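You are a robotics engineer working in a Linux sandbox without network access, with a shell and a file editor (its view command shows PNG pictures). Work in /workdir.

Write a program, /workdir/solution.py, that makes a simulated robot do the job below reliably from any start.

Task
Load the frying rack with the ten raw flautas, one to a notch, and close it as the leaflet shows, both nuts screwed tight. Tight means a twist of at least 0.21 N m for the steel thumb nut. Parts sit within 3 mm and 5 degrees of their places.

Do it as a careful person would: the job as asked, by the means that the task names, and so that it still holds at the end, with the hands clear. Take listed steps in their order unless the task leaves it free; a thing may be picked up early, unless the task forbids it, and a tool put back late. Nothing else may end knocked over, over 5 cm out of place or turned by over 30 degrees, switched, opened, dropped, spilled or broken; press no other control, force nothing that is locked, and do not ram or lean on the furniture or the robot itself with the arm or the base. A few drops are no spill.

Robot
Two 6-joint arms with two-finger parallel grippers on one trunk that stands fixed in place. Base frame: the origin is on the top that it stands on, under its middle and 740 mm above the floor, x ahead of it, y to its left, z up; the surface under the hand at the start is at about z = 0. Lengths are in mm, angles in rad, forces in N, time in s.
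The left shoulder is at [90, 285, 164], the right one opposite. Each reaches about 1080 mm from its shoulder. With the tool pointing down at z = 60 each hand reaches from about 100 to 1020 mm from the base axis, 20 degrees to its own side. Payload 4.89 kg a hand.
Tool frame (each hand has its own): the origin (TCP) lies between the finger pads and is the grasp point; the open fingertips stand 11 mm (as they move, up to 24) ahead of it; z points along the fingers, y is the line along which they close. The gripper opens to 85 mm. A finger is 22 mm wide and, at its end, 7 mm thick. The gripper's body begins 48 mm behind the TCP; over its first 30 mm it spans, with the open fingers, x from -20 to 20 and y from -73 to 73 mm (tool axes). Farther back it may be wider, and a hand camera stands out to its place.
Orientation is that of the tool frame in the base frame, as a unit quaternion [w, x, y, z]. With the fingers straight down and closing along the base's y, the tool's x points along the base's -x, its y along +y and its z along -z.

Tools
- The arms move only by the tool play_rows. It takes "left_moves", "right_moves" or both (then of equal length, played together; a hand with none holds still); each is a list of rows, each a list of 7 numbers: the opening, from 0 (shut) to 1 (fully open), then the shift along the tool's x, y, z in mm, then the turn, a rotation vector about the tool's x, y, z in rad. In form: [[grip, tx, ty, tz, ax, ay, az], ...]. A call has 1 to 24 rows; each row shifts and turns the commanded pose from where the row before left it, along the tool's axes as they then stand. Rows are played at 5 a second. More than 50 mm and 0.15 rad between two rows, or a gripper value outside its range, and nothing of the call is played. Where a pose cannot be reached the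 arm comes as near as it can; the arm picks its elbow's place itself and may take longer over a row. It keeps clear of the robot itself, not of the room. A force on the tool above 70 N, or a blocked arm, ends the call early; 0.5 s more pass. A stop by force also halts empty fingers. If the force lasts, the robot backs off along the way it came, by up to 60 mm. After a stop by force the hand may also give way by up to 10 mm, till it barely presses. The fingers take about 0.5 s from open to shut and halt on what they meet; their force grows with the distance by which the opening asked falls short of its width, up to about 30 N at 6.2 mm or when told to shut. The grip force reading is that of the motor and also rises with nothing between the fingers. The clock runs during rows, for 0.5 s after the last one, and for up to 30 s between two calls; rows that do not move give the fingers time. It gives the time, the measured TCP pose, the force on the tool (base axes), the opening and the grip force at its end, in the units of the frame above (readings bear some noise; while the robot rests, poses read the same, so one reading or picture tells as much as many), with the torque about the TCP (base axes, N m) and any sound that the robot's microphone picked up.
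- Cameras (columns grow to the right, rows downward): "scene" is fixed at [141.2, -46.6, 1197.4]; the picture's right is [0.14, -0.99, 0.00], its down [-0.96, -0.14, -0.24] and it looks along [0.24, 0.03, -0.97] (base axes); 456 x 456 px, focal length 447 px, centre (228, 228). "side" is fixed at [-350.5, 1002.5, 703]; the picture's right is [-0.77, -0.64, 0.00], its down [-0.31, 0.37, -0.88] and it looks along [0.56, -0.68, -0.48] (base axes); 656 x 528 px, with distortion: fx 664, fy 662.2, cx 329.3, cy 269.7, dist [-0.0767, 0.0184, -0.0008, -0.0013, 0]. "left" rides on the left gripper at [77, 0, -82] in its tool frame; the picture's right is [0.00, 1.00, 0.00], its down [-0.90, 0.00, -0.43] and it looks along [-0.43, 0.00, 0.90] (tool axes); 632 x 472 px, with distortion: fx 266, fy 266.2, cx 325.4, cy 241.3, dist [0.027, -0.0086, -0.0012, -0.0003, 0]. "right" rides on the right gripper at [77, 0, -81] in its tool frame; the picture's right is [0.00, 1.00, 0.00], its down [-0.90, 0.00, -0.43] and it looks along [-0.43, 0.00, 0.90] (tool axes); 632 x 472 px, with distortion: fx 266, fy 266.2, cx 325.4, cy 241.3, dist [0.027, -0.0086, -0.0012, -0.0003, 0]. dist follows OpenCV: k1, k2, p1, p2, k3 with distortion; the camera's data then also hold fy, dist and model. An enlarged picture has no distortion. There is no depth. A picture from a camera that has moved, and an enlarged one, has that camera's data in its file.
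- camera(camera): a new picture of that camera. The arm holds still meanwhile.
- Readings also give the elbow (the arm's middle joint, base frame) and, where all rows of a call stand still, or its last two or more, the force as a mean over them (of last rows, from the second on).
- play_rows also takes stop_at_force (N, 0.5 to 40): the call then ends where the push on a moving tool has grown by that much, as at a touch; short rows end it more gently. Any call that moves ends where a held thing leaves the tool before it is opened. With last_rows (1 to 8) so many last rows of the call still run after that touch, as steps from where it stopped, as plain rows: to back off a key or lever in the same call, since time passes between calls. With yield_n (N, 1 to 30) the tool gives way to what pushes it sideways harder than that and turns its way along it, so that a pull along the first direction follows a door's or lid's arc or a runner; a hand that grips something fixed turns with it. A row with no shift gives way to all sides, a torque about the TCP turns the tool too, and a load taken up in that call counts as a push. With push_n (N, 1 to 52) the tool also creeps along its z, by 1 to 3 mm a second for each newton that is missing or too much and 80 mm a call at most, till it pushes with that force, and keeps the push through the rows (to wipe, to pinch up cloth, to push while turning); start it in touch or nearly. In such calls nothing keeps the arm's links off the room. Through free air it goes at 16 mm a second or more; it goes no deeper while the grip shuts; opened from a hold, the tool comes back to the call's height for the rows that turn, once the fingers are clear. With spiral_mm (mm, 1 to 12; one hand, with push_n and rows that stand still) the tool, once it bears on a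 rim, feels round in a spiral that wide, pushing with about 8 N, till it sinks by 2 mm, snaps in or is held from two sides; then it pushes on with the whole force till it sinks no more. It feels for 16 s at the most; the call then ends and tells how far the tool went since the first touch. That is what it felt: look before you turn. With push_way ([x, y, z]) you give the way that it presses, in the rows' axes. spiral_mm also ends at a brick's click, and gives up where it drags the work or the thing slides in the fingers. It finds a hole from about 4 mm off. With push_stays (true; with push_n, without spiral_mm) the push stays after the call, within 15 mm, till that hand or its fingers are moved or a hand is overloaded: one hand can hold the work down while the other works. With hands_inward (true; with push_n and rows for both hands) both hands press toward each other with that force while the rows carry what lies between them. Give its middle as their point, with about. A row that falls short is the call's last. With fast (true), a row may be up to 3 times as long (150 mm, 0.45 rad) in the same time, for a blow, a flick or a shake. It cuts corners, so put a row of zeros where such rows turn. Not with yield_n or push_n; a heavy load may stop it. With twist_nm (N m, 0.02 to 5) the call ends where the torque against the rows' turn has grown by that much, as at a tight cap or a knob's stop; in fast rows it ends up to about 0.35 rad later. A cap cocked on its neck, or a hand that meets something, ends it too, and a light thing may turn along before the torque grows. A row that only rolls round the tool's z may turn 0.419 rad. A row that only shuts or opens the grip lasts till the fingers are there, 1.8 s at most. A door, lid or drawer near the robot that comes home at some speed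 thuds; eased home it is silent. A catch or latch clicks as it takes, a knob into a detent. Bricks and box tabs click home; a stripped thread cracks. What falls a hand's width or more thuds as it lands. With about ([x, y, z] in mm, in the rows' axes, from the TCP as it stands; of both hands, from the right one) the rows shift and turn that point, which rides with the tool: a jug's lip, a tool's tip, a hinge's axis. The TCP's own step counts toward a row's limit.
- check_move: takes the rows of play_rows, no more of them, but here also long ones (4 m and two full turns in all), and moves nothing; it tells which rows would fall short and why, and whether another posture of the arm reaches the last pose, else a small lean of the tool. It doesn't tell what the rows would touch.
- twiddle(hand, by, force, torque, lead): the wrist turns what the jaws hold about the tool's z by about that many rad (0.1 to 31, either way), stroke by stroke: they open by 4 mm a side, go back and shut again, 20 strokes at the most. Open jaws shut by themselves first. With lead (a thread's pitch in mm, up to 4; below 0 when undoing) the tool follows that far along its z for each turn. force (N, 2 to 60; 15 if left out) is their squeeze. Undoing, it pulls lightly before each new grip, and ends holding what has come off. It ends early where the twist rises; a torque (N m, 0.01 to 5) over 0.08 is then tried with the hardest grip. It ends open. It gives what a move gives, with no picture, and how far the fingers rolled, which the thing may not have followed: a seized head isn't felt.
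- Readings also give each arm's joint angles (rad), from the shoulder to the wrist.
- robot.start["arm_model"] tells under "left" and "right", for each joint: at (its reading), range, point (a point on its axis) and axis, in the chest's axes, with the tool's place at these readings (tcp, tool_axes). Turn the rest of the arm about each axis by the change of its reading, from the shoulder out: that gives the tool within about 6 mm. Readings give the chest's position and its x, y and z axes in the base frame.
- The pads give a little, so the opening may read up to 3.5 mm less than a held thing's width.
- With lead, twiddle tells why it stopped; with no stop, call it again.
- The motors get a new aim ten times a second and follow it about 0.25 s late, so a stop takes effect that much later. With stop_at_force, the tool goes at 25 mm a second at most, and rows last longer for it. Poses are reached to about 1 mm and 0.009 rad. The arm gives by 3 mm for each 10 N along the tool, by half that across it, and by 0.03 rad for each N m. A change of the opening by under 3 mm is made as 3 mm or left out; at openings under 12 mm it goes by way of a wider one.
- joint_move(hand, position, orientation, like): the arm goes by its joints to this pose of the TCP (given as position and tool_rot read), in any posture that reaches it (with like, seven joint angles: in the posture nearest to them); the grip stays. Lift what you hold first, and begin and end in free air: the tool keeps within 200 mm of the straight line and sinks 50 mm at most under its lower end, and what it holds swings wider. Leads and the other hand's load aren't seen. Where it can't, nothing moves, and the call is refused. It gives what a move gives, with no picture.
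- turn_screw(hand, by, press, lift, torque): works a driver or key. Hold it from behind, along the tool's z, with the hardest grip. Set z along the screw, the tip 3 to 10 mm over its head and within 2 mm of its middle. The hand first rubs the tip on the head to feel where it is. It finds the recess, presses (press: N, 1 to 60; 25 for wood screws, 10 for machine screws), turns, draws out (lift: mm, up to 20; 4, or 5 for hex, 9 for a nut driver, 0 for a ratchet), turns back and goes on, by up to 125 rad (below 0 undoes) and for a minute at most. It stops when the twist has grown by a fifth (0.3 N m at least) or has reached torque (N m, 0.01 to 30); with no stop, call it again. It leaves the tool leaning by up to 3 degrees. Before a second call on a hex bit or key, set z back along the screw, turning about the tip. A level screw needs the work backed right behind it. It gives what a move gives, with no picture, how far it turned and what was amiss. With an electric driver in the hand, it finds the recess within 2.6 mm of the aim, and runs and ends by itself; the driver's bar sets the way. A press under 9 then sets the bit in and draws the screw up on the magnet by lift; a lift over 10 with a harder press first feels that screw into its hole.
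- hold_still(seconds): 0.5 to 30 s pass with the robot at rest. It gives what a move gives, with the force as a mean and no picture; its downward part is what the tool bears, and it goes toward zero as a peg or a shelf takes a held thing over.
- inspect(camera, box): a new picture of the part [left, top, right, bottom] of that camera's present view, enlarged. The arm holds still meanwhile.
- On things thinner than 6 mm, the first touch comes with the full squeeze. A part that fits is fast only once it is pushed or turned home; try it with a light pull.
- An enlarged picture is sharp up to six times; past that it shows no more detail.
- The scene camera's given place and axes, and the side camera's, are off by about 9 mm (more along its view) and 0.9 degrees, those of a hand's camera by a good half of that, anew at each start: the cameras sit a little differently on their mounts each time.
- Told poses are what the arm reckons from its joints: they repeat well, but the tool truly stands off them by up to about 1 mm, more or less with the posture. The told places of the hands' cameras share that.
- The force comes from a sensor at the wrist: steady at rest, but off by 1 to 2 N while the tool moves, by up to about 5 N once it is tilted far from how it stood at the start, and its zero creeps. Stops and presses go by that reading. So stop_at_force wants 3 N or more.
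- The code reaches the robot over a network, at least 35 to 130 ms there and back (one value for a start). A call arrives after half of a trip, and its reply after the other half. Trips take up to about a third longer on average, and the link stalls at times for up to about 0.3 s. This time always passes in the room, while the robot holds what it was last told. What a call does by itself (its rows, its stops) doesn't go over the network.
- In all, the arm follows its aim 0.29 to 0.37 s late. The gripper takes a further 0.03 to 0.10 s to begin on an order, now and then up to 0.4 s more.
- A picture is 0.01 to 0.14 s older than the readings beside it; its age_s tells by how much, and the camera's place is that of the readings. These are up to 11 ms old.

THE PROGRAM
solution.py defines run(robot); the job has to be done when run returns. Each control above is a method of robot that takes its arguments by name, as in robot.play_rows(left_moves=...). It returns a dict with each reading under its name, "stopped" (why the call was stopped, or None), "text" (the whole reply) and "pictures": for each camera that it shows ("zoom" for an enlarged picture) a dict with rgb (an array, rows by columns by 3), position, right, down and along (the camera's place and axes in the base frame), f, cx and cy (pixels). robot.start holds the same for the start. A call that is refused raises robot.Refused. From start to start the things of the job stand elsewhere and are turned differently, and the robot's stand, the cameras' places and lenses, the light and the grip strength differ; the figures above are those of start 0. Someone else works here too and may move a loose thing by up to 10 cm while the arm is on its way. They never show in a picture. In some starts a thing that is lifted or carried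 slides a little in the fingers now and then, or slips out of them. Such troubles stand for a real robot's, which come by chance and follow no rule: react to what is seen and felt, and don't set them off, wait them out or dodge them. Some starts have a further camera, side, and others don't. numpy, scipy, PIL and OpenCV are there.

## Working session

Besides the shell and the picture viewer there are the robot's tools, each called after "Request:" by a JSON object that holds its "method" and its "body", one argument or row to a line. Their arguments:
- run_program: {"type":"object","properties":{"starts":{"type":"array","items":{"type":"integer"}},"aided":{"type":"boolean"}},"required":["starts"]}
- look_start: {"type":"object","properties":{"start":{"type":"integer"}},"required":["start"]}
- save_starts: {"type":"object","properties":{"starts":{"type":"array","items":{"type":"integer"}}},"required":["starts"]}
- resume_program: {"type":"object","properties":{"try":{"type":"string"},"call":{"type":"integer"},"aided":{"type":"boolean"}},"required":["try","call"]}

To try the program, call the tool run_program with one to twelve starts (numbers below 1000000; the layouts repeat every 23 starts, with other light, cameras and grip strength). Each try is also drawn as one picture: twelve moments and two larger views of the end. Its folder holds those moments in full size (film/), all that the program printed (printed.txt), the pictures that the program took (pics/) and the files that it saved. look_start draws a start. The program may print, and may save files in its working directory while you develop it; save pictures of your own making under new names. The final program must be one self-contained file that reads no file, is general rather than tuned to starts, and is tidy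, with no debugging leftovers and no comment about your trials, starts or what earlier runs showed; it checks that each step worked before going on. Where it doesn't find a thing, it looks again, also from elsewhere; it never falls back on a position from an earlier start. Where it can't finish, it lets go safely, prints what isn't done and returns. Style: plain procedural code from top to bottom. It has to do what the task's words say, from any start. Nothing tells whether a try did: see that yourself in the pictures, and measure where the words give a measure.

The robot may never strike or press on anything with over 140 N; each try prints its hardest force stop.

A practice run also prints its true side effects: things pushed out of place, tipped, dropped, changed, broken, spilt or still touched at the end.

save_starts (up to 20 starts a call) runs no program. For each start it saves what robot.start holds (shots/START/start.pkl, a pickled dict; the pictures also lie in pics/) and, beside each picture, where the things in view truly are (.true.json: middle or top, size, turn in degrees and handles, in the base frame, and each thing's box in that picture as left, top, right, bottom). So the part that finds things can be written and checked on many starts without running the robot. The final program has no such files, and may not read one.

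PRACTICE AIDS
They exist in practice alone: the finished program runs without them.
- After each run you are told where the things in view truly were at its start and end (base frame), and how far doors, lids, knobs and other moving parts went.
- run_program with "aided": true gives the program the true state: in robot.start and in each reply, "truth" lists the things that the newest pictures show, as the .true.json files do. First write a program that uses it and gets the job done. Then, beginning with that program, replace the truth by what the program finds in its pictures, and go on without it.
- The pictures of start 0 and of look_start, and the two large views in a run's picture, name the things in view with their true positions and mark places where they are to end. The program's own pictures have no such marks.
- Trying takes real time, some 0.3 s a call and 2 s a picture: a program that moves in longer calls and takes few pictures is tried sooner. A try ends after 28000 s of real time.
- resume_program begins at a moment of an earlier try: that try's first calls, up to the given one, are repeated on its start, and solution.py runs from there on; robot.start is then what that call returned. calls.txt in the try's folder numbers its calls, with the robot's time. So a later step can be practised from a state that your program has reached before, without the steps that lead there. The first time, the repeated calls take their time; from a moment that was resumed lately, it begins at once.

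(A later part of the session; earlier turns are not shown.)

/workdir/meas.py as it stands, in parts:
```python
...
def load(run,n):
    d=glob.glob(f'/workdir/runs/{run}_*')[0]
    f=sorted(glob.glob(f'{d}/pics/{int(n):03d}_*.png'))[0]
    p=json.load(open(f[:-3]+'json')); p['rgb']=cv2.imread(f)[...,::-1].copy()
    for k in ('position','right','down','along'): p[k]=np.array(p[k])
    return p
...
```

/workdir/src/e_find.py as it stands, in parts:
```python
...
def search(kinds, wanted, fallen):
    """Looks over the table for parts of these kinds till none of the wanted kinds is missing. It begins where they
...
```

```bash
cd /workdir; sed -n 640,1130p solution.py
```

```text
def pixel_size(picture, point):
    return max(apply(inverse(picture["frame"]), point)[2], 40.0) / picture["f"]


def seen_outline(picture, part, others):
    """The part's outline, as far as it should show in a picture."""
    step = STEP.get(part["kind"], 3.5)
    points, ways = outline(part, place_of(picture), step, list(others) + picture["hands"])
    shows = in_view(picture, project(picture, points))
    return points[shows], ways[shows]


def trace(picture, points, ways):
    pixels = project(picture, points)
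    return pixels, unit(project(picture, points + 0.1 * ways) - pixels)


def match(picture, part, points, ways):
    """For points of an outline: the way across it in the picture, and how many pixels that way the next edge lies."""
    pixels, runs = trace(picture, points, ways)
    found, across = edges(picture, part), runs @ [[0, -1], [1, 0]]
    nearest = found["tree"].query(keyed(pixels, runs))[1]
    step = found["pixels"][nearest] - pixels
    miss = (step * across).sum(1)
    alike = abs((found["ways"][nearest] * runs).sum(1)) > 0.9
    return across, np.where(alike & (abs((step * runs).sum(1)) < 1.5 + abs(miss) / 2), miss, 999.0)


def leeway(picture, part):
    """How many pixels an edge may lie off the part's outline."""
    return max(0.8, part.get("play", ROUGHNESS.get(part["kind"], 0.25)) / pixel_size(picture, place_of(part)))


def likeness(picture, part, others=()):
    """The share of the part's outline that a picture shows; edges of all directions have to show."""
    points, ways = seen_outline(picture, part, others)
    if len(points) < 12:
        return 0.0
    across, miss = match(picture, part, points, ways)
    allowed = np.full(len(points), leeway(picture, part))
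    if part["kind"] in SMALL:  # their polished sides mirror what is behind them, and so may seem narrower
        inward = miss * ((project(picture, place_of(part)) - project(picture, points)) * across).sum(1) > 0
        allowed[inward & (abs(ways @ part["frame"][:3, 2]) > 0.99)] = leeway(picture, dict(part, play=1.5))
    shown = np.exp(-(miss / allowed / 1.7) ** 2)
    length = norm(project(picture, points + ways) - project(picture, points))
    angles = np.arange(8) * np.pi / 8
    weights = length * (np.stack([np.cos(angles), np.sin(angles)], 1) @ across.T) ** 6
    worst = min((weights @ shown + 0.5 * length.mean()) / (weights.sum(1) + length.mean()))
    score = np.sqrt(worst * (length @ shown) / length.sum())
    return float(score * coloured(picture, part, others) if part["kind"] in ("flauta", "tray", "board") else score)


def coloured(picture, part, others):
    """The share of a part's top that has its colour in a picture: the dough's, the tray's red, the board's green or
    the grey of metal."""
    kind, eye = part["kind"], place_of(picture)
    if kind == "flauta":
        points = apply(part["frame"], [[x, 0, 0] for x in range(-60, 61, 4)])
        points = points + 12 * unit(eye - points)
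    elif kind in ("tray", "board"):
        points = apply(part["frame"], [[x, y, 8] for x in range(-135, 136, 15) for y in range(-120, 121, 20)])
    else:
        points = apply(part["frame"], 0.8 * kind_skin(kind))
        points = points[points[:, 2] > points[:, 2].max() - 4]
    points = points[~hidden(points, eye, list(others) + picture["hands"], 0.5)]
    pixels = project(picture, points)[in_view(picture, project(picture, points))]
    if not len(pixels):
        return 0.0
    colours = sample(picture["rgb"], pixels).astype(float)
    red, green, _ = colours.T
    tests = {"flauta": (yellowness(colours) > 0.1 * red) & (red > 0.97 * green), "tray": red > 1.45 * green,
             "board": green > 1.12 * red}
    return np.mean(tests.get(kind, np.ptp(colours, axis=1) < 0.3 * (colours.max(1) + 15)))


def nudged(frame, about, change):
    """A frame shifted and turned by six numbers along and round the axes of another."""
    return about @ shift(*change[:3]) @ turn(*change[3:]) @ inverse(about) @ frame


def slopes(picture, points, about, slack):
    """How far the points move in the picture for each of the six nudges, by its slack."""
    pixels = project(picture, points)
    return np.stack([project(picture, apply(nudged(np.eye(4), about, 0.01 * change), points)) - pixels
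                     for change in np.diag(slack)], -1) * 100


def fit(part, pictures, slack, about=None, others=()):
    """Moves a part till its outline lies on the edges in the pictures. Slack is how far it may be off, along and
    round the axes of the frame about (the base's axes at the part if left out). Gives the part with its likeness."""
    about = shift(*part["frame"][:3, 3]) if about is None else about
    slack, change, random = np.array(slack, float), np.zeros(6), np.random.default_rng(0)
    views = [(p, *seen_outline(p, part, others)) for p in pictures]
    views = [view for view in views if len(view[1]) >= 12]
    if not views:
        return dict(part, likeness=0.0)
    linear = []
    for picture, points, ways in views:
        some = random.permutation(len(points))[:250]
        pixels, runs = trace(picture, points[some], ways[some])
        linear.append((picture, pixels, bin_of(runs), slopes(picture, points[some], about, slack)))
    guesses = np.zeros((1, 6))
    for spread in (1.0, 0.45, 0.2, 0.09):
        guesses = np.repeat(guesses, 600 // len(guesses), 0)
        guesses[1:] += random.normal(0, spread, (len(guesses) - 1, 6)) * (slack > 0)
        worth = -0.004 * (guesses ** 2).sum(1)
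        for picture, pixels, bins, slope in linear:
            gaps, size = edges(picture, part)["gaps"], np.array(picture["rgb"].shape[1::-1]) - 1
            u, v = np.int32(np.clip(pixels[:, :, None] + slope @ guesses.T + 0.5, 0, size[:, None])).transpose(1, 0, 2)
            width = max(leeway(picture, part), 0.25 * spread * np.sqrt((slope ** 2).sum((1, 2)).mean()))
            worth += (1 / (1 + (gaps[bins[:, None], v, u] / width) ** 2)).mean(0) / len(linear)
        guesses = guesses[np.argsort(-worth)[:12]]
    change = guesses[0]
    for width in (3.0, 2.0, 1.5, 1.0, 1.0, 1.0, 1.0):
        moved = dict(part, frame=nudged(part["frame"], about, change * slack))
        normal, pull = np.eye(6), -change
        for picture, _, _ in views:
            points, ways = seen_outline(picture, moved, others)
            if len(points):
                across, miss = match(picture, part, points, ways)
                rows = np.einsum("ij,ijk->ik", across, slopes(picture, points, about, slack))
                allowed = leeway(picture, part)
                weight = np.exp(-(miss / allowed / width / 1.7) ** 2) / allowed ** 2 / 4
                normal, pull = normal + (rows.T * weight) @ rows, pull + (rows.T * weight) @ miss
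        change = change + np.linalg.solve(normal, pull)
    part = dict(part, frame=nudged(part["frame"], about, change * slack))
    return dict(part, likeness=min(likeness(picture, part, others) for picture, _, _ in views))


def sweep(picture, guesses, reach, count):
    """Slides parts that all stand at one spot over the level, by up to reach. Gives the places that suit the picture
    best, as parts with a rough likeness."""
    kind, middle = guesses[0]["kind"], guesses[0]["frame"][:3, 3]
    size = max(norm(s["frame"][:3, 3]) + norm(s["half"]) for s in SHAPES[kind])
    cell = 2.0 if size > 100 else 1.0
    n, pad, level = int(reach / cell), int((size + 30) / cell), middle[2] + LEVEL.get(kind, 0)
    corner = middle[:2] - (n + pad) * cell

    def flattened(pixels, runs):
        spots = on_level(picture, pixels, level)[:, :2]
        return (spots - corner) / cell, unit(on_level(picture, pixels + runs, level)[:, :2] - spots)

    found = edges(picture, guesses[0])
    gaps = edge_gaps(*flattened(found["pixels"], found["ways"]), (2 * (n + pad) + 1,) * 2)
    nearness = np.uint16(40 * np.exp(-(gaps / 1.8) ** 2))
    best, which = np.zeros((2 * n + 1,) * 2), np.zeros((2 * n + 1,) * 2, int)
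    for k, guess in enumerate(guesses):
        cells, runs = flattened(*trace(picture, *outline(guess, place_of(picture), 2.5 * STEP.get(kind, 3.5))))
        total = np.zeros(best.shape, np.uint16)
        for (u, v), b in zip(np.clip(np.int32(np.round(cells)) - n, 0, 2 * pad), bin_of(runs)):
            total += nearness[b, v:v + 2 * n + 1, u:u + 2 * n + 1]
        share = total / (40 * len(cells))
        which[share > best] = k
        best = np.maximum(best, share)
    v, u = np.nonzero(best == ndimage.maximum_filter(best, int(11 / cell)))
    return [dict(guesses[which[v[i], u[i]]], likeness=best[v[i], u[i]],
                 frame=shift((u[i] - n) * cell, (v[i] - n) * cell) @ guesses[which[v[i], u[i]]]["frame"])
            for i in np.argsort(-best[v, u])[:count]]


STEP = {"spacer": 1.5, "nut": 1.5, "flauta": 2.5}  # between the points of an outline
ROUGHNESS = {"flauta": 1.7, "nut": 0.3}  # how far true edges stray from the shape
LEVEL = {"base": 8, "board": 8, "tier": 8, "grid": 8, "handle": 5}  # the height of most edges in the part's frame


# ---------------------------------------------------------------- finding things
COUNT = {"base": 1, "tray": 1, "board": 1, "grid": 1, "tier": 1, "handle": 1, "spacer": 4, "nut": 2, "flauta": 10}
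LEAST_LIKENESS = {"base": 0.5, "tray": 0.5, "board": 0.5, "grid": 0.55, "tier": 0.55, "handle": 0.5, "spacer": 0.6,
                  "nut": 0.55, "flauta": 0.58}
LEVELS = {"grid": (20, 0, 45, 78), "tier": (20, 0, 42), "handle": (8, 0, 30, 88), "spacer": (0, 55),
          "nut": (0, 70), "flauta": (8, 45)}  # on which parts are looked for; after the first, those of fallen ones
TILT = {"grid": 0.1, "tier": 0.1, "handle": 0.12, "spacer": 0.45, "nut": 0.45, "flauta": 0.25}  # usual in a fallen part
SMALL, PLATES = ("spacer", "nut"), ("grid", "tier", "handle")
FIRST_LOOK = {"flauta": (360, 290), **dict.fromkeys(PLATES, (380, -330)), **dict.fromkeys(SMALL, (190, -330))}
DRILL = [(340, 0, 0.25, 0), (270, 1.4, 0.25, 0.35), (330, 1.4, 0.55, -0.3), (270, 0, -0.1, 0), (330, -1.4, 0.55, 0.3),
         (270, -1.4, 0.1, -0.35), (260, 0, 0.5, 0), (300, 0.7, 0.3, 0), (300, -0.7, 0.3, 0)]


def parts_of(*kinds):
    return [part for part in S["parts"] if part["kind"] in kinds]


def loose(*kinds):
    return [part for part in parts_of(*kinds) if "seat" not in part and part is not S["held"]]


def missing(kind):
    return COUNT[kind] - len(parts_of(kind))


def least_likeness(kind):
    """How well a part has to show; less is asked after each search for its kind that has found none."""
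    return LEAST_LIKENESS[kind] - 0.06 * S["not found"].count(kind)


def forget(part):
    S["parts"] = [other for other in S["parts"] if other is not part]
    S["last seen"][part["kind"]] = place_of(part)[:2]
    S["to seek"].add(part["kind"])


def move_rack(frame):
    S["rack"]["frame"] = flat(*frame[:3, 3], heading(frame))
    for part in S["parts"]:
        if "seat" in part:
            part["frame"] = S["rack"]["frame"] @ part["seat"]


def viewing(target, away, yaw, pitch, aside=0.0):
    """The tool frame at which the camera has a point so far away, above the fingers in its picture."""
    T = pointing([0, 0, 0], yaw, pitch)
    camera = camera_frame(T)
    return shift(*target - away * camera[:3, :3] @ unit(np.array([aside, -0.2, 1.0])) - camera[:3, 3]) @ T


def go_if_clear(goal):
    if clearance(goal, S["opening"][S["hand"]], obstacles(), loaded=True) > 25 and reachable(goal):
        travel(goal)
        return True
    return False


def look_at(target, away, margin, twist=0.0):
    """A picture of a point, from above or as nearly so as the arm allows; None if it allows none."""
    if not S["held"] and target[1] * SIDE[S["hand"]] > 170:
        use("left" if target[1] > 0 else "right")
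    outward = np.arctan2(*(target - shoulder())[1::-1])
    for yaw, pitch in itertools.product((0, 0.7, -0.7), (0.25, 0.45, 0.65, 0.05)):
        if go_if_clear(viewing(target, away, outward + twist + yaw, pitch + 0.3 * abs(twist))):
            return shoot(target, margin)
    return None


def look_for(kind, target, away, margin, twist):
    """A picture of a point in which a new part may be; one of metal is easily mistaken for bits of the others."""
    picture = look_at(target, away, margin, twist)
    if picture and kind != "flauta":
        picture["known"] = [part for part in parts_of("base", "flauta", *PLATES) if (kind in SMALL or "homes" in S)
                            and in_view(picture, project(picture, part_skin(part))).any()]
    return picture


def rests(kind, fallen):
    """The ways in which a part may rest on the level z = 0, as groups of frames."""
    def turned(frame, n, span=np.pi):
        return [turn(z=angle) @ frame for angle in np.arange(n) * span / n]

    if kind == "spacer":
        return [[shift(z=15)], turned(shift(z=10.5) @ ALONG_X, 15)]
    if kind == "nut":
        return [[shift(z=14)], [shift(z=6) @ turn(x=np.pi)], turned(shift(z=13.5) @ ALONG_X, 24, 2 * np.pi),
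                turned(shift(z=14.7) @ turn(y=1.035), 24, 2 * np.pi)]
    if kind == "flauta":
        return [turned(shift(z=11.5), 60)]
    tilts = [] if not fallen else [(12.7, 1.618)] if kind == "handle" else [(10, 0.33), (28, 0.68), (39, 1.03)]
    return [turned(np.eye(4), 90)] + [turned(shift(z=z) @ turn(x=roll), 180, 2 * np.pi) for z, roll in tilts]


def fitted(part, pictures, slack, others):
    """A part fitted to pictures, at about the tilt that it has."""
    kind = part["kind"]
    tilt = 0.1 * TILT[kind] if part.get("askew") else 0.02 if kind == "flauta" else 0
    yaw = 0.1 if kind in SMALL else 0.05 if kind == "flauta" else 0.02
    return fit(part, pictures, [slack, slack, slack, tilt, tilt, yaw], others=others)


def fitted_askew(part, pictures, slack):
    """A part that may have fallen, fitted to pictures from many tilts. It counts as level unless a tilt suits them
    clearly better. The grid's rods look alike, so it is also tried a rod further each way."""
    def tilted(start, angle):
        frame = nudged(start, shift(*start[:3, 3]), [0, 0, 0, tilt * np.cos(angle), tilt * np.sin(angle), 0])
        slacks = [slack, slack, slack, tilt / 2, tilt / 2, tilt / 3]
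        return fit(dict(part, frame=frame, askew=True), pictures, slacks, others=others)

    tilt, others = TILT[part["kind"]], covers(part["kind"])
    level = shift(*place_of(part)) @ part["rest"]
    starts = [level @ shift(x) for x in ((0, -ROD_PITCH, ROD_PITCH) if part["kind"] == "grid" else (0,))]
    found = [fitted(dict(part, frame=start, askew=False), pictures, slack, others) for start in starts]
    found += [tilted(start, angle) for start in starts for angle in np.arange(6) * np.pi / 3]
    return max(found, key=lambda part: part["likeness"] - 0.07 * part["askew"])


def covers(kind):
    """The solids that may hide a new part of a kind."""
    kinds = ("base",) + (("handle",) if kind in PLATES else PLATES) + (("flauta",) if kind == "board" else ())
    return solids_of(part for part in S["parts"] if "seat" in part or part["kind"] in kinds and part["kind"] != kind)


def refit(part, pictures, slack):
    """Corrects the place of a part by new pictures. Gives whether they show it. The arm's shadow may dim it, so less
    is asked of it each time that it has had to be sought anew."""
    found = fitted(part, pictures, slack, solids_but(part))
    least = least_likeness(part["kind"]) - (0.2 if part["kind"] in SMALL else 0.08) - 0.07 * S["searches"]
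    if found["likeness"] < max(least, 0.28):
        return False
    part.update(found)
    return True


def propped(part, eye):
    """The part slid along its line of sight to where it shows and rests on the table or on known things; None if it
    is one of those."""
    def near(solids):
        return [solid for solid in solids if distance(solid, frames[:, :3, 3]).min() < norm(points).max()]

    def free(i):
        return shows[i] and gap(apply(frames[i], points), solids, 0.0) > -1.9

    kind, ray, points = part["kind"], eye - place_of(part), kind_skin(part["kind"])
    rises = np.arange(8 if kind == "flauta" and missing("board") else 0, 101, 2) - part_skin(part)[:, 2].min()
    frames = np.array([shift(*ray * rise / ray[2]) @ part["frame"] for rise in rises])
    cores = np.array([apply(frame, points[::4] / 2) for frame in frames])
    for peer in near(solids_of(parts_of(*SMALL) if kind in SMALL else parts_of(kind))):
        if np.mean(distance(peer, cores) < 0, 1).max() > 0.5:
            return None
    shows, solids = ~hidden(frames[:, :3, 3] + 11 * unit(ray), eye, solids_but()), near(solids_but())
    i = next(filter(free, range(abs(rises).argmin(), len(rises))), None)
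    while i and free(i - 1):
        i -= 1
    return None if i is None else dict(part, frame=frames[i])


def candidates(picture, kind, spot, level, fallen=False):
    """The parts of a kind that a picture may show on about a level, the likeliest first."""
    reach, count, keep = (62, 5, 16) if kind in SMALL else (72, 10, 40) if kind == "flauta" else (200, 6, 12)
    tiles = [spot + [x, y, level] for x, y in itertools.product(2 * reach * np.arange(-2, 3), repeat=2)]
    tiles = [tile for tile in tiles if in_view(picture, project(picture, tile), -40)] if reach < 100 else [tiles[12]]
    sought = dict(kind=kind, shape=rack_shape(False, True)) if kind == "base" else dict(kind=kind)
    rough = [part for tile in tiles for group in rests(kind, fallen)
             for part in sweep(picture, [dict(sought, frame=shift(*tile) @ T) for T in group], reach, count)]
    rough = (part for part in likeliest_first(rough) if in_view(picture, project(picture, place_of(part)), 20)
             and distance(BACK_WALL, place_of(part)) > -3)
    if reach < 100:
        rough = filter(None, (propped(part, place_of(picture)) for part in rough if coloured(picture, part, []) > 0.4))
    found = [fitted(part, [picture], 1.5 if kind in SMALL else 4, [] if kind == "base" else covers(kind))
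             for part in itertools.islice(rough, keep)]
    return likeliest_first(dict(part, rest=shift(*-place_of(part)) @ part["frame"]) for part in found
                           if part["likeness"] > least_likeness(kind) - 0.3)


def likeliest_first(parts):
    return sorted(parts, key=lambda part: -part["likeness"])


def among(part, others):
    """Whether one of the others is of a part's kind and in its place."""
    return any(other["kind"] == part["kind"] and norm(place_of(other) - place_of(part)) < 12 for other in others)


def is_sure(part):
    return part["likeness"] > least_likeness(part["kind"])


def has_room(part):
    """Whether a part can be where it seems to be. It may have pushed its neighbours aside a little."""
    fixed = [TABLE] + solids_of(other for other in S["parts"] if "seat" in other or other is S["rack"])
    if gap(part_skin(part), fixed) < -7 or distance(BACK_WALL, place_of(part)) < -3:
        return False
    if part["kind"] in PLATES:
        return all(norm(place_of(part) - place_of(other)) > 32 for other in loose(*PLATES) + [S["rack"]])
    return gap(part_skin(part), solids_but()) > -10 and not among(part, S["parts"])


def shows_whole(picture, part):
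    points = part_skin(part)
    return (in_view(picture, project(picture, points)) & ~hidden(points, place_of(picture), picture["hands"])).all()


def second_thoughts(part, picture, view):
    """What a part in a picture may be, given a new view: it may lie elsewhere along the line of sight, and a spacer or
    nut may rest in another way."""
    kind, place = part["kind"], place_of(part)
    ray = unit(place_of(picture) - place)
    if kind not in SMALL:
        slid = [dict(part, frame=shift(*ray * step) @ part["frame"]) for step in range(-39, 100, 3)]
        best = max(slid, key=lambda guess: likeness(view, dict(guess, play=2.0), covers(kind)))
        return [part] if among(best, [part]) else [part, best]
    others = [other for rise in (0, 30) for other in candidates(view, kind, place * [1, 1, 0], place[2] - 14 + rise)]
    return [part] + likeliest_first(other for other in others if norm(np.cross(place_of(other) - place, ray)) < 25)[:2]


def examined(part, picture):
    """A part that a picture may show, as two views agree on it once it has been seen from near; None if no two do."""
    kind, size, views = part["kind"], norm(kind_skin(part["kind"])).max(), [picture]
    for twist in (-0.9, 0.9, 0.0):
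        view = look_for(kind, place_of(part), 200 + size, 45 + size, twist)
        if view:
            found = [(fitted_askew(guess, [other, view], 6), other)
                     for guess in second_thoughts(part, picture, view) for other in views]
            best = likeliest_first(dict(seen, likeness=min(likeness(p, seen, covers(kind)) for p in (other, view)))
                                   for seen, other in found)[0]
            if best["likeness"] > least_likeness(kind) - 0.05:
                return best
            if max(best["likeness"], part["likeness"] - 0.4) < 0.3:
                return None
            views.append(view)
    return None


def note(part, picture, fallen):
    """Adds a part that a picture may show to the known ones, after a closer look if there is any doubt. Gives whether
    it is there."""
    if fallen or part["likeness"] < least_likeness(part["kind"]) + 0.15 or not shows_whole(picture, part):
        part = examined(part, picture)
    if part is None or not has_room(part):
        return False
    S["parts"].append(part)
    return True


def note_all(picture, kinds, spot, n, fallen, mistakes):
    """Notes the missing parts that a picture shows on their n-th level. Of doubtful ones only the likeliest are
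    examined, and none that has turned out a mistake before."""
    def is_new(part):
        return missing(part["kind"]) and has_room(part) and not among(part, mistakes)

    found, doubtful = [], []
    for kind in kinds:
        if missing(kind) and n < len(LEVELS[kind]):
            found += candidates(picture, kind, spot, LEVELS[kind][n], fallen)
    for part in likeliest_first(found):
        if is_new(part) and is_sure(part) and not note(part, picture, fallen):
            mistakes.append(part)
        elif is_new(part) and not among(part, doubtful):
            doubtful.append(part)
    doubtful = [fitted_askew(part, [picture], 3) for part in list(filter(is_new, doubtful))[:5]]
    for part in likeliest_first(doubtful)[:2]:
        if is_new(part) and part["likeness"] > least_likeness(part["kind"]) - 0.12 and not note(part, picture, True):
            mistakes.append(part)


def spots(hint, spacing):
    """Points all over the table, the nearest to a hint first."""
    grid = [hint + spacing * np.array([0.87 * i, j + i % 2 / 2]) for i in range(-4, 5) for j in range(-7, 8)]
    grid = np.unique(np.clip([p for p in grid if 0 < p[0] < 600 and abs(p[1]) < 680], [90, -580], [480, 580]), axis=0)
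    return [np.append(p, 0) for p in sorted(grid, key=lambda p: norm(p - hint))]


def search(kinds, wanted, fallen):
    """Looks over the table for parts of these kinds till none of the wanted kinds is missing. It begins where they
    were last seen, unless that has led nowhere. With fallen, they may also lie askew and on top of other things, but
    not at the far end of the table."""
    away, margin, spacing = (400, 150, 230) if kinds[0] in SMALL else (450, 230, 260)
    hint, mistakes = np.array(FIRST_LOOK[kinds[0]]), {0.0: [], 0.8: []}
    if S["searches"] % 3:
        hint = S["last seen"].get(max(wanted, key=missing), hint)
    for spot, twist in sorted(itertools.product(spots(hint, spacing)[:12 if fallen else None], mistakes),
                              key=lambda view: norm(view[0][:2] - hint) + (250 if fallen else 500) * view[1]):
        picture = any(map(missing, wanted)) and look_for(kinds[0], spot, away, margin, twist)
        if picture:
            whole = dict(picture, known=())
            for part in loose(*kinds):
                if norm(place_of(part) - spot) < 160 and shows_whole(picture, part):
                    if fitted(part, [whole], 3, solids_but(part))["likeness"] < 0.35:
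                        forget(part)
            for n in range(4 if fallen else 3 if twist else 1):
                note_all(picture, kinds, spot, n, fallen, mistakes[twist])
    S["to seek"] -= set(wanted)


def find_under(parts, kind):
    """Looks for the tray or board on which these parts lie; the job can be done without it."""
    if parts and missing(kind):
        spot = np.mean([place_of(part) for part in parts], 0) * [1, 1, 0]
        picture = look_at(spot, 450, 230)
        for part in filter(is_sure, candidates(picture, kind, spot, 0)[:1] if picture else []):
            S["parts"].append(dict(part, frame=flat(*place_of(part)[:2], 0, heading(part["frame"]))))


def find_rack():
    """Looks for the rack, first where it was last seen. There it needn't show well: something may have fallen on it.
    If it doesn't show at once, a plate that was meant to sit in it no longer counts as part of it."""
    def is_rack(part):
        beside_plates = all(norm((place_of(part) - place_of(plate))[:2]) > 45 for plate in loose(*PLATES))
        return part["likeness"] > 0.35 and among(part, S["parts"]) or is_sure(part) and beside_plates

    known = S["rack"]["frame"]
    for spot, twist in sorted(itertools.product(spots(known[:2, 3], 260)[:7], (0.0, 0.8, -0.8)),
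                              key=lambda view: norm(view[0][:2] - known[:2, 3]) + 150 * abs(view[1])):
        picture = look_at(spot, 460, 245, twist)
        for found in filter(is_rack, candidates(picture, "base", spot, 0)[:2] if picture else []):
            yaw = heading(known) + wrap(heading(found["frame"]) - heading(known), np.pi)
            move_rack(flat(*place_of(found)[:2], 0, yaw))
            S["rack is"] = "just found"
            return
        if S["to confirm"] and S["to confirm"][0]["kind"] in PLATES:
            forget(S["to confirm"].pop())
    raise GiveUp("the rack isn't to be found")
```

```bash
cd /workdir; sed -n 1212,1520p solution.py; sed -n 1090,1160p runs/058_start266/calls.txt | cut -c1-200
```

```text
SOFT_GRIP = 21.4  # the opening that holds a flauta without denting it
PITCHES = (-0.73, 1.02)  # between which the hand keeps off the table
FITTING = {"spacer": (-0.4, 1.1), "nut": (-0.05, 0.05)}  # pitches at which the hand can put these on a post


def holds(part):
    if part["kind"] == "flauta":
        return reading("grip_force") > 1.5 or reading("width") > S["opening"][S["hand"]] + 1
    return abs(reading("width") - part["width"]) < 4.5


def shut_on(part):
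    """Shuts the fingers on a part. A flauta that is too thin for the usual opening is given one that suits it."""
    set_opening(SOFT_GRIP if part["kind"] == "flauta" else 0)
    if part["kind"] == "flauta" and reading("grip_force") < 2.4:
        opening = reading("width") + reading("grip_force") / 4 - 2.5
        set_opening(opening + 8)
        set_opening(opening)


def upright_pitch(axis):
    """The hand's pitch at which a spacer or nut stands upright, by its axis in the tool's frame."""
    return np.arctan2(axis[0], -axis[2])


def fits_as_held(kind, axis):
    """Whether a part that is held with this axis can go straight into the rack. The wrist has to turn a nut, and a
    spacer can't be aimed well if the camera sees it from the side."""
    return kind not in SMALL or FITTING[kind][0] < upright_pitch(axis) < FITTING[kind][1]


def detour(kind, axis):
    """The cost of the leaning and the new grips that follow once a spacer or nut is held with this axis."""
    axis = -axis if kind == "spacer" and axis[2] > 0 else axis
    pitch = upright_pitch(axis)
    if PITCHES[0] < pitch < PITCHES[1]:
        return 0 if abs(pitch) < 0.03 else abs(pitch) + (1 if fits_as_held(kind, axis) else 2)
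    return 5 if PITCHES[0] - np.pi / 2 < pitch < PITCHES[1] + np.pi / 2 else 12


def small_grips(part):
    """Ways to take a spacer or nut: from any side if it stands; if it lies, across its axis or else by its ends."""
    def fingertips(tip, yaw):
        T, lowest = pointing(tip, yaw, pitch), floor + 2.5 + 11 * abs(np.sin(pitch))
        return T @ shift(x=max(lowest - tip[2], 0) / T[2, 0]) if stands and pitch else raised(T, lowest)

    kind, middle, axis = part["kind"], place_of(part), part["frame"][:3, 2]
    width, floor, stands = WIDTH[kind], part_skin(part)[:, 2].min(), abs(axis[2]) > 0.98
    yaws = np.arange(24) * np.pi / 12 if stands else np.arctan2(axis[1], axis[0]) + np.array([0, np.pi])
    for yaw, pitch in itertools.product(yaws, (0, 0.3, 0.5, 0.7, 0.9, 1, -0.3, -0.5, -0.66)):
        hand = pointing(middle, yaw, pitch)[:3, :3]
        cost = abs(pitch) + detour(kind, axis @ hand)
        if stands:
            yield cost, fingertips(middle + [0, 0, 3 if kind == "spacer" else -3], yaw), width
            continue
        yield cost, fingertips(middle + 5 * hand[:, 2], yaw), width
        for aside, roll, depth in itertools.product((-11, 0, 11), (-0.45, 0, 0.45), (4, 1)):
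            tips = fingertips(middle + aside * axis + depth * hand[:, 2], yaw)
            cost = abs(pitch) + abs(roll) + abs(aside) / 7 + 13 - depth
            yield cost, nudged(tips, part["frame"], [0, 0, 0, 0, 0, roll]), width
        centre, length = (middle, 30) if kind == "spacer" else (middle - 4 * axis, 20)
        for rise in (0, 4, 7) if abs(axis[2]) < 0.2 else ():
            yield abs(pitch) + 8 + rise, fingertips(centre + [0, 0, rise], yaw + np.pi / 2), length


def grips(part):
    """Ways to take a part: their cost, the tool frame as shifted to the fingertips, and the width between the pads.
    Flautas and the handle's bar are round, so the hand may roll about them."""
    kind, frame, rolls = part["kind"], part["frame"], [(0, 0)]
    if kind in SMALL:
        return list(small_grips(part))
    rolled = roll_of(frame)
    if kind == "flauta":
        rolls = [(12 * abs(roll), roll - rolled) for roll in (0, -0.4, 0.4)]
    if kind == "handle":
        frame, rolls = frame @ shift(z=BAR), [(12 * abs(roll - rolled), roll - rolled) for roll in (0, -0.2, 0.2)]
    angles = np.array([0, np.pi]) + (np.pi / 2 if kind == "grid" else 0)
    return [(cost + more, frame @ turn(x=roll) @ turn(z=angle) @ pointing(tips, 0, pitch), WIDTH[kind])
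            for cost, *tips, pitch in GRIPS[kind] for more, roll in rolls for angle in angles]


def effort(T):
    """How awkward a tool frame is for the working arm."""
    arm = posture(T)
    return 99.0 if arm is None else 0.12 * arm[1] ** 2 + norm(T[:2, 3] - shoulder()[:2]) / 700


def best_first(options, room):
    """Goes through options that begin with their cost, the cheapest first. The function room gives an option's
    clearance; a small one adds to its cost, and none rules it out."""
    waiting, options = [], sorted((option for option in options if option[0] < 50), key=lambda option: option[0])
    for option in options + [(np.inf,)]:
        waiting.sort(key=lambda entry: entry[0])
        while waiting and waiting[0][0] <= option[0]:
            yield waiting.pop(0)[1]
        free = room(option) if option[0] < np.inf else 0
        if free > 1:
            waiting.append((option[0] + 4 / min(free, 10) - 0.4, option))


def hands_for(parts):
    """Puts the hands to work in turn, first the one that suits these parts."""
    sides = np.array([place_of(part)[1] for part in parts])
    left_first = sides.max() > -100 if parts[0]["kind"] == "flauta" else sides.mean() > 150
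    for hand in ("left", "right") if left_first else ("right", "left"):
        use(hand, wide=max(sides * SIDE[hand]) > 200)
        yield hand


def way_in(frames, opening, solids):
    """The least clearance of the empty hand at these tool frames and on its way to the first of them."""
    free = np.inf
    for T in frames + [frames[0] @ shift(z=-back) for back in (25, 60, 130)]:
        free = min(free, clearance(T, opening, solids)) if free > 1 else free
    return free


def choose_grip(parts):
    """The part to take, the tool frame to take it with and its width there, with a hand opened for it; or None.
    The more setbacks a step has had, the more chance has a say, so that the same grip isn't tried over and over."""
    random = np.random.default_rng(S["setbacks"])
    for hand in hands_for(parts):
        options = []
        for part in parts:
            for (cost, tips, width), tight in itertools.product(grips(part), (False, True)):
                grip = raised(tips, 2.2 + 11 * abs(tips[2, 0])) @ shift(z=-fingertip(width))
                cost += effort(grip) + 2 * part.get("failures", 0) + 5 * tight
                cost += random.uniform(0, 3 * np.clip(S["setbacks"] - 1, 0, 4))
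                options.append((cost, part, grip, width, width + (5.5 if tight else SPARE[part["kind"]])))
        for _, part, grip, width, opening in itertools.islice(
                best_first(options, lambda option: way_in([option[2]], option[4], obstacles(option[1]))), 150):
            if abs(opening - S["opening"][hand]) > 0.1:
                set_opening(opening)
            if reachable(*(grip @ shift(z=z) for z in (-130, -60, 6))):
                return part, grip, width
    return None


def drag(part):
    """Draws a part out of a spot that is too tight for the fingers, with their shut tips pressed lightly on its top."""
    points = part_skin(part)
    middle = points[norm((points - place_of(part))[:, :2]) < 20]
    top, things = np.append(place_of(part)[:2], middle[:, 2].max()), obstacles(part)[1:]
    ways = [30 * np.array([np.cos(angle), np.sin(angle), 0]) for angle in np.arange(12) * np.pi / 6]
    ways = [way for way in ways if min(gap(points + share * way + [0, 0, 3], things) for share in (0.3, 0.6, 1)) > -1]
    forget(part)
    for _ in hands_for([part]):
        options, solids = [], obstacles()
        for way, yaw, pitch in itertools.product(ways, np.arange(8) * np.pi / 4, (0, 0.4, 0.8)):
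            T = pointing(top + [0, 0, 11 * np.sin(pitch)], yaw, pitch) @ shift(x=-11 * bool(pitch), z=-fingertip(0))
            room = gap((top + 2 * way)[None], things, 60)
            options.append((effort(T) + 2 * pitch - room / 8, T, way))
        set_opening(0)
        for _, T, way in itertools.islice(
                best_first(options, lambda option: way_in([option[1], shift(*option[2]) @ option[1]], 0, solids)), 60):
            if reachable(T @ shift(z=-130), T, shift(*way) @ T):
                travel(T @ shift(z=-60))
                if not feel(shift(z=5) @ T, 4) and feel(shift(z=-4) @ T, 3, step=0.6):
                    feel(shift(*way[:2], -1) @ aim(), 10, step=2.5)
                return


def take(parts):
    """Takes the handiest of these parts."""
    choice, kind = choose_grip(parts), parts[0]["kind"]
    if not choice or choice[0].get("failures", 0) > 2:
        drag(choice[0] if choice else parts[0])
        raise Setback("the fingers had no room round a " + kind)
    part, grip, width = choice
    on_part, pictures = inverse(part["frame"]) @ grip, []
    part.update(failures=part.get("failures", 0) + 1, width=width, tries=0)
    travel(grip @ shift(z=-130))
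    for back, slack in ((130, 4.0), (45, 1.5)):
        if pictures and feel(grip @ shift(z=-back), 5):
            raise Setback("the hand met something above the " + kind)
        pictures.append(shoot(part_skin(part), 35 if kind in SMALL else 18))
        if not refit(part, pictures, slack):
            forget(part)
            raise Setback("the %s isn't where it was" % kind)
        grip = part["frame"] @ on_part
    move(grip @ shift(z=-40))
    if feel(grip @ shift(z=4 * (kind == "handle")), 4, step=3.5) and (inverse(grip) @ tool())[2, 3] < -2.5:
        raise Setback("the fingers met something beside the " + kind)
    opening = S["opening"][S["hand"]]
    shut_on(part)
    if not holds(part):
        set_opening(opening)
        raise Setback("the fingers missed the " + kind)
    in_hand = inverse(on_part)
    in_hand[[0, 2], 3] = apply(inverse(tool()), place_of(part))[[0, 2]]
    if kind in SMALL and width == WIDTH[kind]:
        axis = in_hand[:3, 2] * (-1 if kind == "spacer" and in_hand[2, 2] > 0 else 1)
        in_hand = shift(in_hand[0, 3], 0, in_hand[2, 3]) @ turn(y=np.arctan2(axis[0], axis[2]))
    if kind == "flauta":
        in_hand = in_hand @ turn(x=np.arctan(in_hand[1, 2] / in_hand[1, 1]))
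    part["taken at"], part["in hand"], S["held"], S["searches"] = aim(), in_hand, part, 0
    lifted = shift(z=0 if kind in SMALL else 80 if kind in PLATES and place_of(part)[2] > 40 else 12) @ aim()
    move(lifted, lifted @ shift(z=-100 if kind in SMALL else -40))


def look_in_hand(picture):
    """Sees whether the held part has slid between the fingers, and where to. Of a flauta only the half before the
    fingers shows well, and only its slide along itself matters."""
    part = S["held"]
    kind, about, covers = part["kind"], tool() @ shift(z=fingertip(part["width"]) - 6), []
    if kind == "flauta":
        about, covers = part["frame"], [dict(box(-50, 50, -30, 30, -60, 60), frame=about @ shift(x=-55))]
    give, play_in_grip = np.array(GIVE[kind]), np.array([0, 0.15, 0, 0.002, 0, 0.002])
    kept = fit(part, [picture], 0.1 * give + play_in_grip, about, covers)
    slid = fit(dict(part, frame=shift(z=-give[2]) @ part["frame"]), [picture], give + play_in_grip, about, covers)
    found = slid if slid["likeness"] > kept["likeness"] + 0.1 else kept
    if found["likeness"] > 0.25:
        part.update({"frame": found["frame"], "in hand": inverse(tool()) @ found["frame"]})
    return found["likeness"] > 0.25


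def let_go():
    set_opening(S["held"]["width"] + RELEASE[S["held"]["kind"]])
    S["held"] = None


# ---------------------------------------------------------------- putting things down
THREAD_START = 8.0  # how far above its seat a nut begins to bite
SEAM = 89.5  # the height on the posts at which the thread ends and parts may catch
PITCH_OF_THREAD = 1.25  # mm a turn
TWIST, LEAST_TWIST = 0.32, 0.26  # N m; the second will do if the pads don't hold for the first


def free_spots(part):
    """Tool frames, with their costs, that put the held spacer or nut on the table as nearly upright as can be."""
    in_hand, things = part["in hand"], obstacles()[1:]
    pitches = upright_pitch(in_hand[:3, 2]) + np.array([0, 1, -1, 2, -2]) * np.pi / 2
    T = pointing([0, 0, 0], 0, np.clip(next(p for p in pitches if PITCHES[0] - 0.15 < p < PITCHES[1] + 0.15), *PITCHES))
    lowest = min(apply(T @ in_hand, kind_skin(part["kind"]))[:, 2].min(),
                 apply(T, hand_skin(part["width"]))[:, 2].min() - 0.5)
    T = shift(*-apply(T, in_hand[:3, 3])[:2], -lowest) @ T
    for x, y in itertools.product(range(200, 480, 25), range(-510, 60, 25)):
        free = gap(np.array([[x, y, 10.0]]), things, 80)
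        for yaw in np.arange(8) * np.pi / 4 if free > 30 else ():
            goal = flat(x, y, 0, yaw) @ T
            yield effort(goal) + np.hypot(x - 330, y + 200) / 250 + 120 / free, goal


def handy(part, solids):
    """Whether a spacer or nut is so placed that the hand has ample room for one of the best grips on it."""
    ways = grips(part)
    least = min(cost for cost, _, _ in ways)
    frames = (tips @ shift(z=-fingertip(width)) for cost, tips, width in ways if cost < least + 0.2)
    return any(way_in([T], WIDTH[part["kind"]] + SPARE[part["kind"]], solids) > 8 and effort(T) < 1.2 for T in frames)


def tipped(roll):
    """How the handle's frame moves as it is tipped over a long edge of its plate."""
    return nudged(np.eye(4), shift(y=-12.5 * np.sign(roll)), [0, 0, 0, roll, 0, 0])


def handle_spots(part):
    """Tool frames, with their costs, that stand the held handle on the table or the tray. One that was taken lying is
    put down a little tipped, and falls back on its plate."""
    ground, yaws = [TABLE] + solids_of(parts_of("tray")), np.arange(16) * np.pi / 8
    for x, y, z, yaw in itertools.product(range(200, 480, 30), range(-480, 60, 30), (0, 8, 20), yaws):
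        frame = flat(x, y, z, yaw)
        feet = apply(frame, [[along, across, 0] for along in (-85, 85) for across in (-12, 12)])
        if abs(np.min([distance(solid, feet) for solid in ground], 0)).max() < 3:
            for roll in (0, -0.15, 0.15):
                T = frame @ tipped(roll) @ inverse(part["in hand"])
                yield effort(T) + 6 * norm(lean_and_yaw(T)[0]) ** 2 + np.hypot(x - 350, y + 250) / 100, T


def home_spots(part):
    """Tool frames, with their costs, that put the held flauta, tier or grid where one of its kind has lain."""
    for home, angle in itertools.product(S["homes"], (0, np.pi)):
        if home["kind"] == part["kind"]:
            T = home["frame"] @ turn(z=angle) @ inverse(part["in hand"])
            yield effort(T) + 6 * norm(lean_and_yaw(T)[0]) ** 2, T


def set_down():
    """Puts the held part down for a new grip; back where it was taken only if no other spot suits."""
    def room(option):
        T, width = option[1], part["width"] + RELEASE[kind]
        if kind not in SMALL:
            return clearance(shift(z=6) @ T, width, [TABLE] + things, True)
        free = min(5 * clearance(T, width, [TABLE]), clearance(T, width, things, True) - 12)
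        return free if free > 1 and handy(dict(part, frame=T @ part["in hand"]), things) else 0

    part, things = S["held"], obstacles()[1:]
    kind = part["kind"]
    look_in_hand(shoot(part_skin(part), 35))
    spots_for = free_spots if kind in SMALL else handle_spots if kind == "handle" else home_spots
    middle, old = part["in hand"][:3, 3], part["taken at"]
    options = ((cost + 5 * (norm(apply(T, middle) - apply(old, middle)) < 35), T) for cost, T in spots_for(part))
    for _, goal in itertools.chain(itertools.islice(best_first(options, room), 60), [(0, old)]):
        if reachable(shift(z=60) @ goal, goal, goal @ shift(z=-70)):
            travel(shift(z=60) @ goal)
            if not feel(shift(z=6) @ goal, 4):
                feel(shift(z=-4) @ goal, 3, step=1.0)
            let_go()
            T = part["frame"]
            if kind in SMALL:
                axis = T[:3, 2] * ([0, 0, 1] if abs(T[2, 2]) > 0.7 else [1, 1, 0])
                T[:3, :3] = Rotation.align_vectors([axis], [T[:3, 2]])[0].as_matrix() @ T[:3, :3]
            if kind == "handle" and abs(roll_of(T)) < 0.3:
                T = T @ inverse(tipped(roll_of(T)))
            part.update(frame=T, failures=-2, askew=False)
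            move(aim() @ shift(z=-70))
            return
    raise GiveUp("there is no free spot for the " + kind)

1090 1994.4 s play_rows
1091 2018.2 s twiddle
1092 2020.2 s play_rows
1093 2021.3 s play_rows
1094 2021.3 s inspect
1095 2024.1 s check_move
1096 2024.3 s check_move
1097 2024.4 s check_move
1098 2024.6 s check_move
1099 2028.3 s play_rows
1100 2028.3 s inspect
1101 2032.9 s play_rows
1102 2033.0 s inspect
1103 2034.3 s play_rows
1104 2037.5 s play_rows
1105 2038.8 s play_rows
1106 2040.3 s play_rows
1107 2040.3 s check_move
1108 2042.2 s play_rows
1109 2042.3 s check_move
1110 2042.4 s check_move
1111 2044.5 s play_rows
1112 2044.5 s inspect
1113 2047.8 s check_move
1114 2048.0 s check_move
1115 2050.4 s play_rows
1116 2050.5 s inspect
1117 2056.6 s play_rows
1118 2056.6 s check_move
1119 2056.8 s check_move
1120 2060.3 s play_rows
1121 2060.3 s inspect
1122 2065.0 s play_rows
1123 2065.1 s inspect
1124 2066.4 s play_rows
1125 2069.6 s play_rows
1126 2070.9 s play_rows
1127 2072.5 s play_rows
1128 2072.6 s inspect
1129 2073.5 s check_move
1130 2073.9 s check_move
1131 2078.4 s play_rows
1132 2081.4 s play_rows
1133 2084.3 s play_rows
1134 2085.6 s play_rows
1135 2086.8 s play_rows
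1136 2088.2 s play_rows
1137 2088.2 s check_move
1138 2088.5 s check_move
1139 2091.8 s play_rows
1140 2091.8 s inspect
1141 2096.4 s play_rows
1142 2096.5 s inspect
1143 2097.8 s play_rows
1144 2101.1 s play_rows
1145 2102.3 s play_rows
1146 2104.0 s play_rows
1147 2104.1 s check_move
1148 2104.3 s check_move
1149 2106.9 s play_rows
1150 2107.0 s inspect
1151 2111.3 s play_rows
1152 2111.3 s inspect
1153 2114.7 s play_rows
1154 2116.6 s play_rows
1155 2117.8 s play_rows
1156 2119.3 s play_rows
1157 2121.5 s play_rows
1158 2141.4 s twiddle
1159 2143.4 s play_rows
1160 2144.7 s play_rows
```

```bash
cd /workdir; cat > sheet_end.py <<'E'
import glob,re,sys
from PIL import Image,ImageDraw
run=sys.argv[1]; starts=[int(a) for a in sys.argv[2:]]
W=330;H=250
im=Image.new('RGB',(W*6,H*((len(starts)+1)//2)))
for k,s in enumerate(starts):
    fs=sorted(glob.glob('runs/%s_start%d/pics/*_zoom.png'%(run,s)),key=lambda f:int(re.search(r'/(\d+)_zoom',f).group(1)))
    import json,numpy as np
    last=fs[-1]
    pos=lambda f: np.array(json.load(open(f[:-4]+'.json'))['position'])
    # last picture of the first nut: the last one before the pick-up of the second
    n=[int(re.search(r'/(\d+)_zoom',f).group(1)) for f in fs]
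    calls=open('runs/%s_start%d/calls.txt'%(run,s)).read().splitlines()
    tw=[i for i,c in enumerate(calls) if 'twiddle' in c]
    gaps=[(b-a,a) for a,b in zip(tw,tw[1:])]
    a=max(gaps)[1]
    n_insp_after=sum('inspect' in c for c in calls[a:])
    first=fs[-n_insp_after]
    film=sorted(glob.glob('runs/%s_start%d/film/*.png'%(run,s)))[-1]
    for j,f in enumerate([first,last,film]):
        p=Image.open(f).convert('RGB');p.thumbnail((W,H))
        ImageDraw.Draw(p).text((3,3),'%d %s'%(s,f.split('/')[-1]),fill=(255,0,0))
        im.paste(p,(((k%2)*3+j)*W,(k//2)*H))
im.save('sheet_end.png')
E
python3 sheet_end.py 058 255 256 257 258 259 260 261 262 263 264 265; ls runs/058_start255/film
```

```text
00_0s.png
01_38s.png
02_98s.png
03_147s.png
04_206s.png
05_334s.png
06_462s.png
07_713s.png
08_835s.png
09_983s.png
10_1268s.png
11_1501s.png
```

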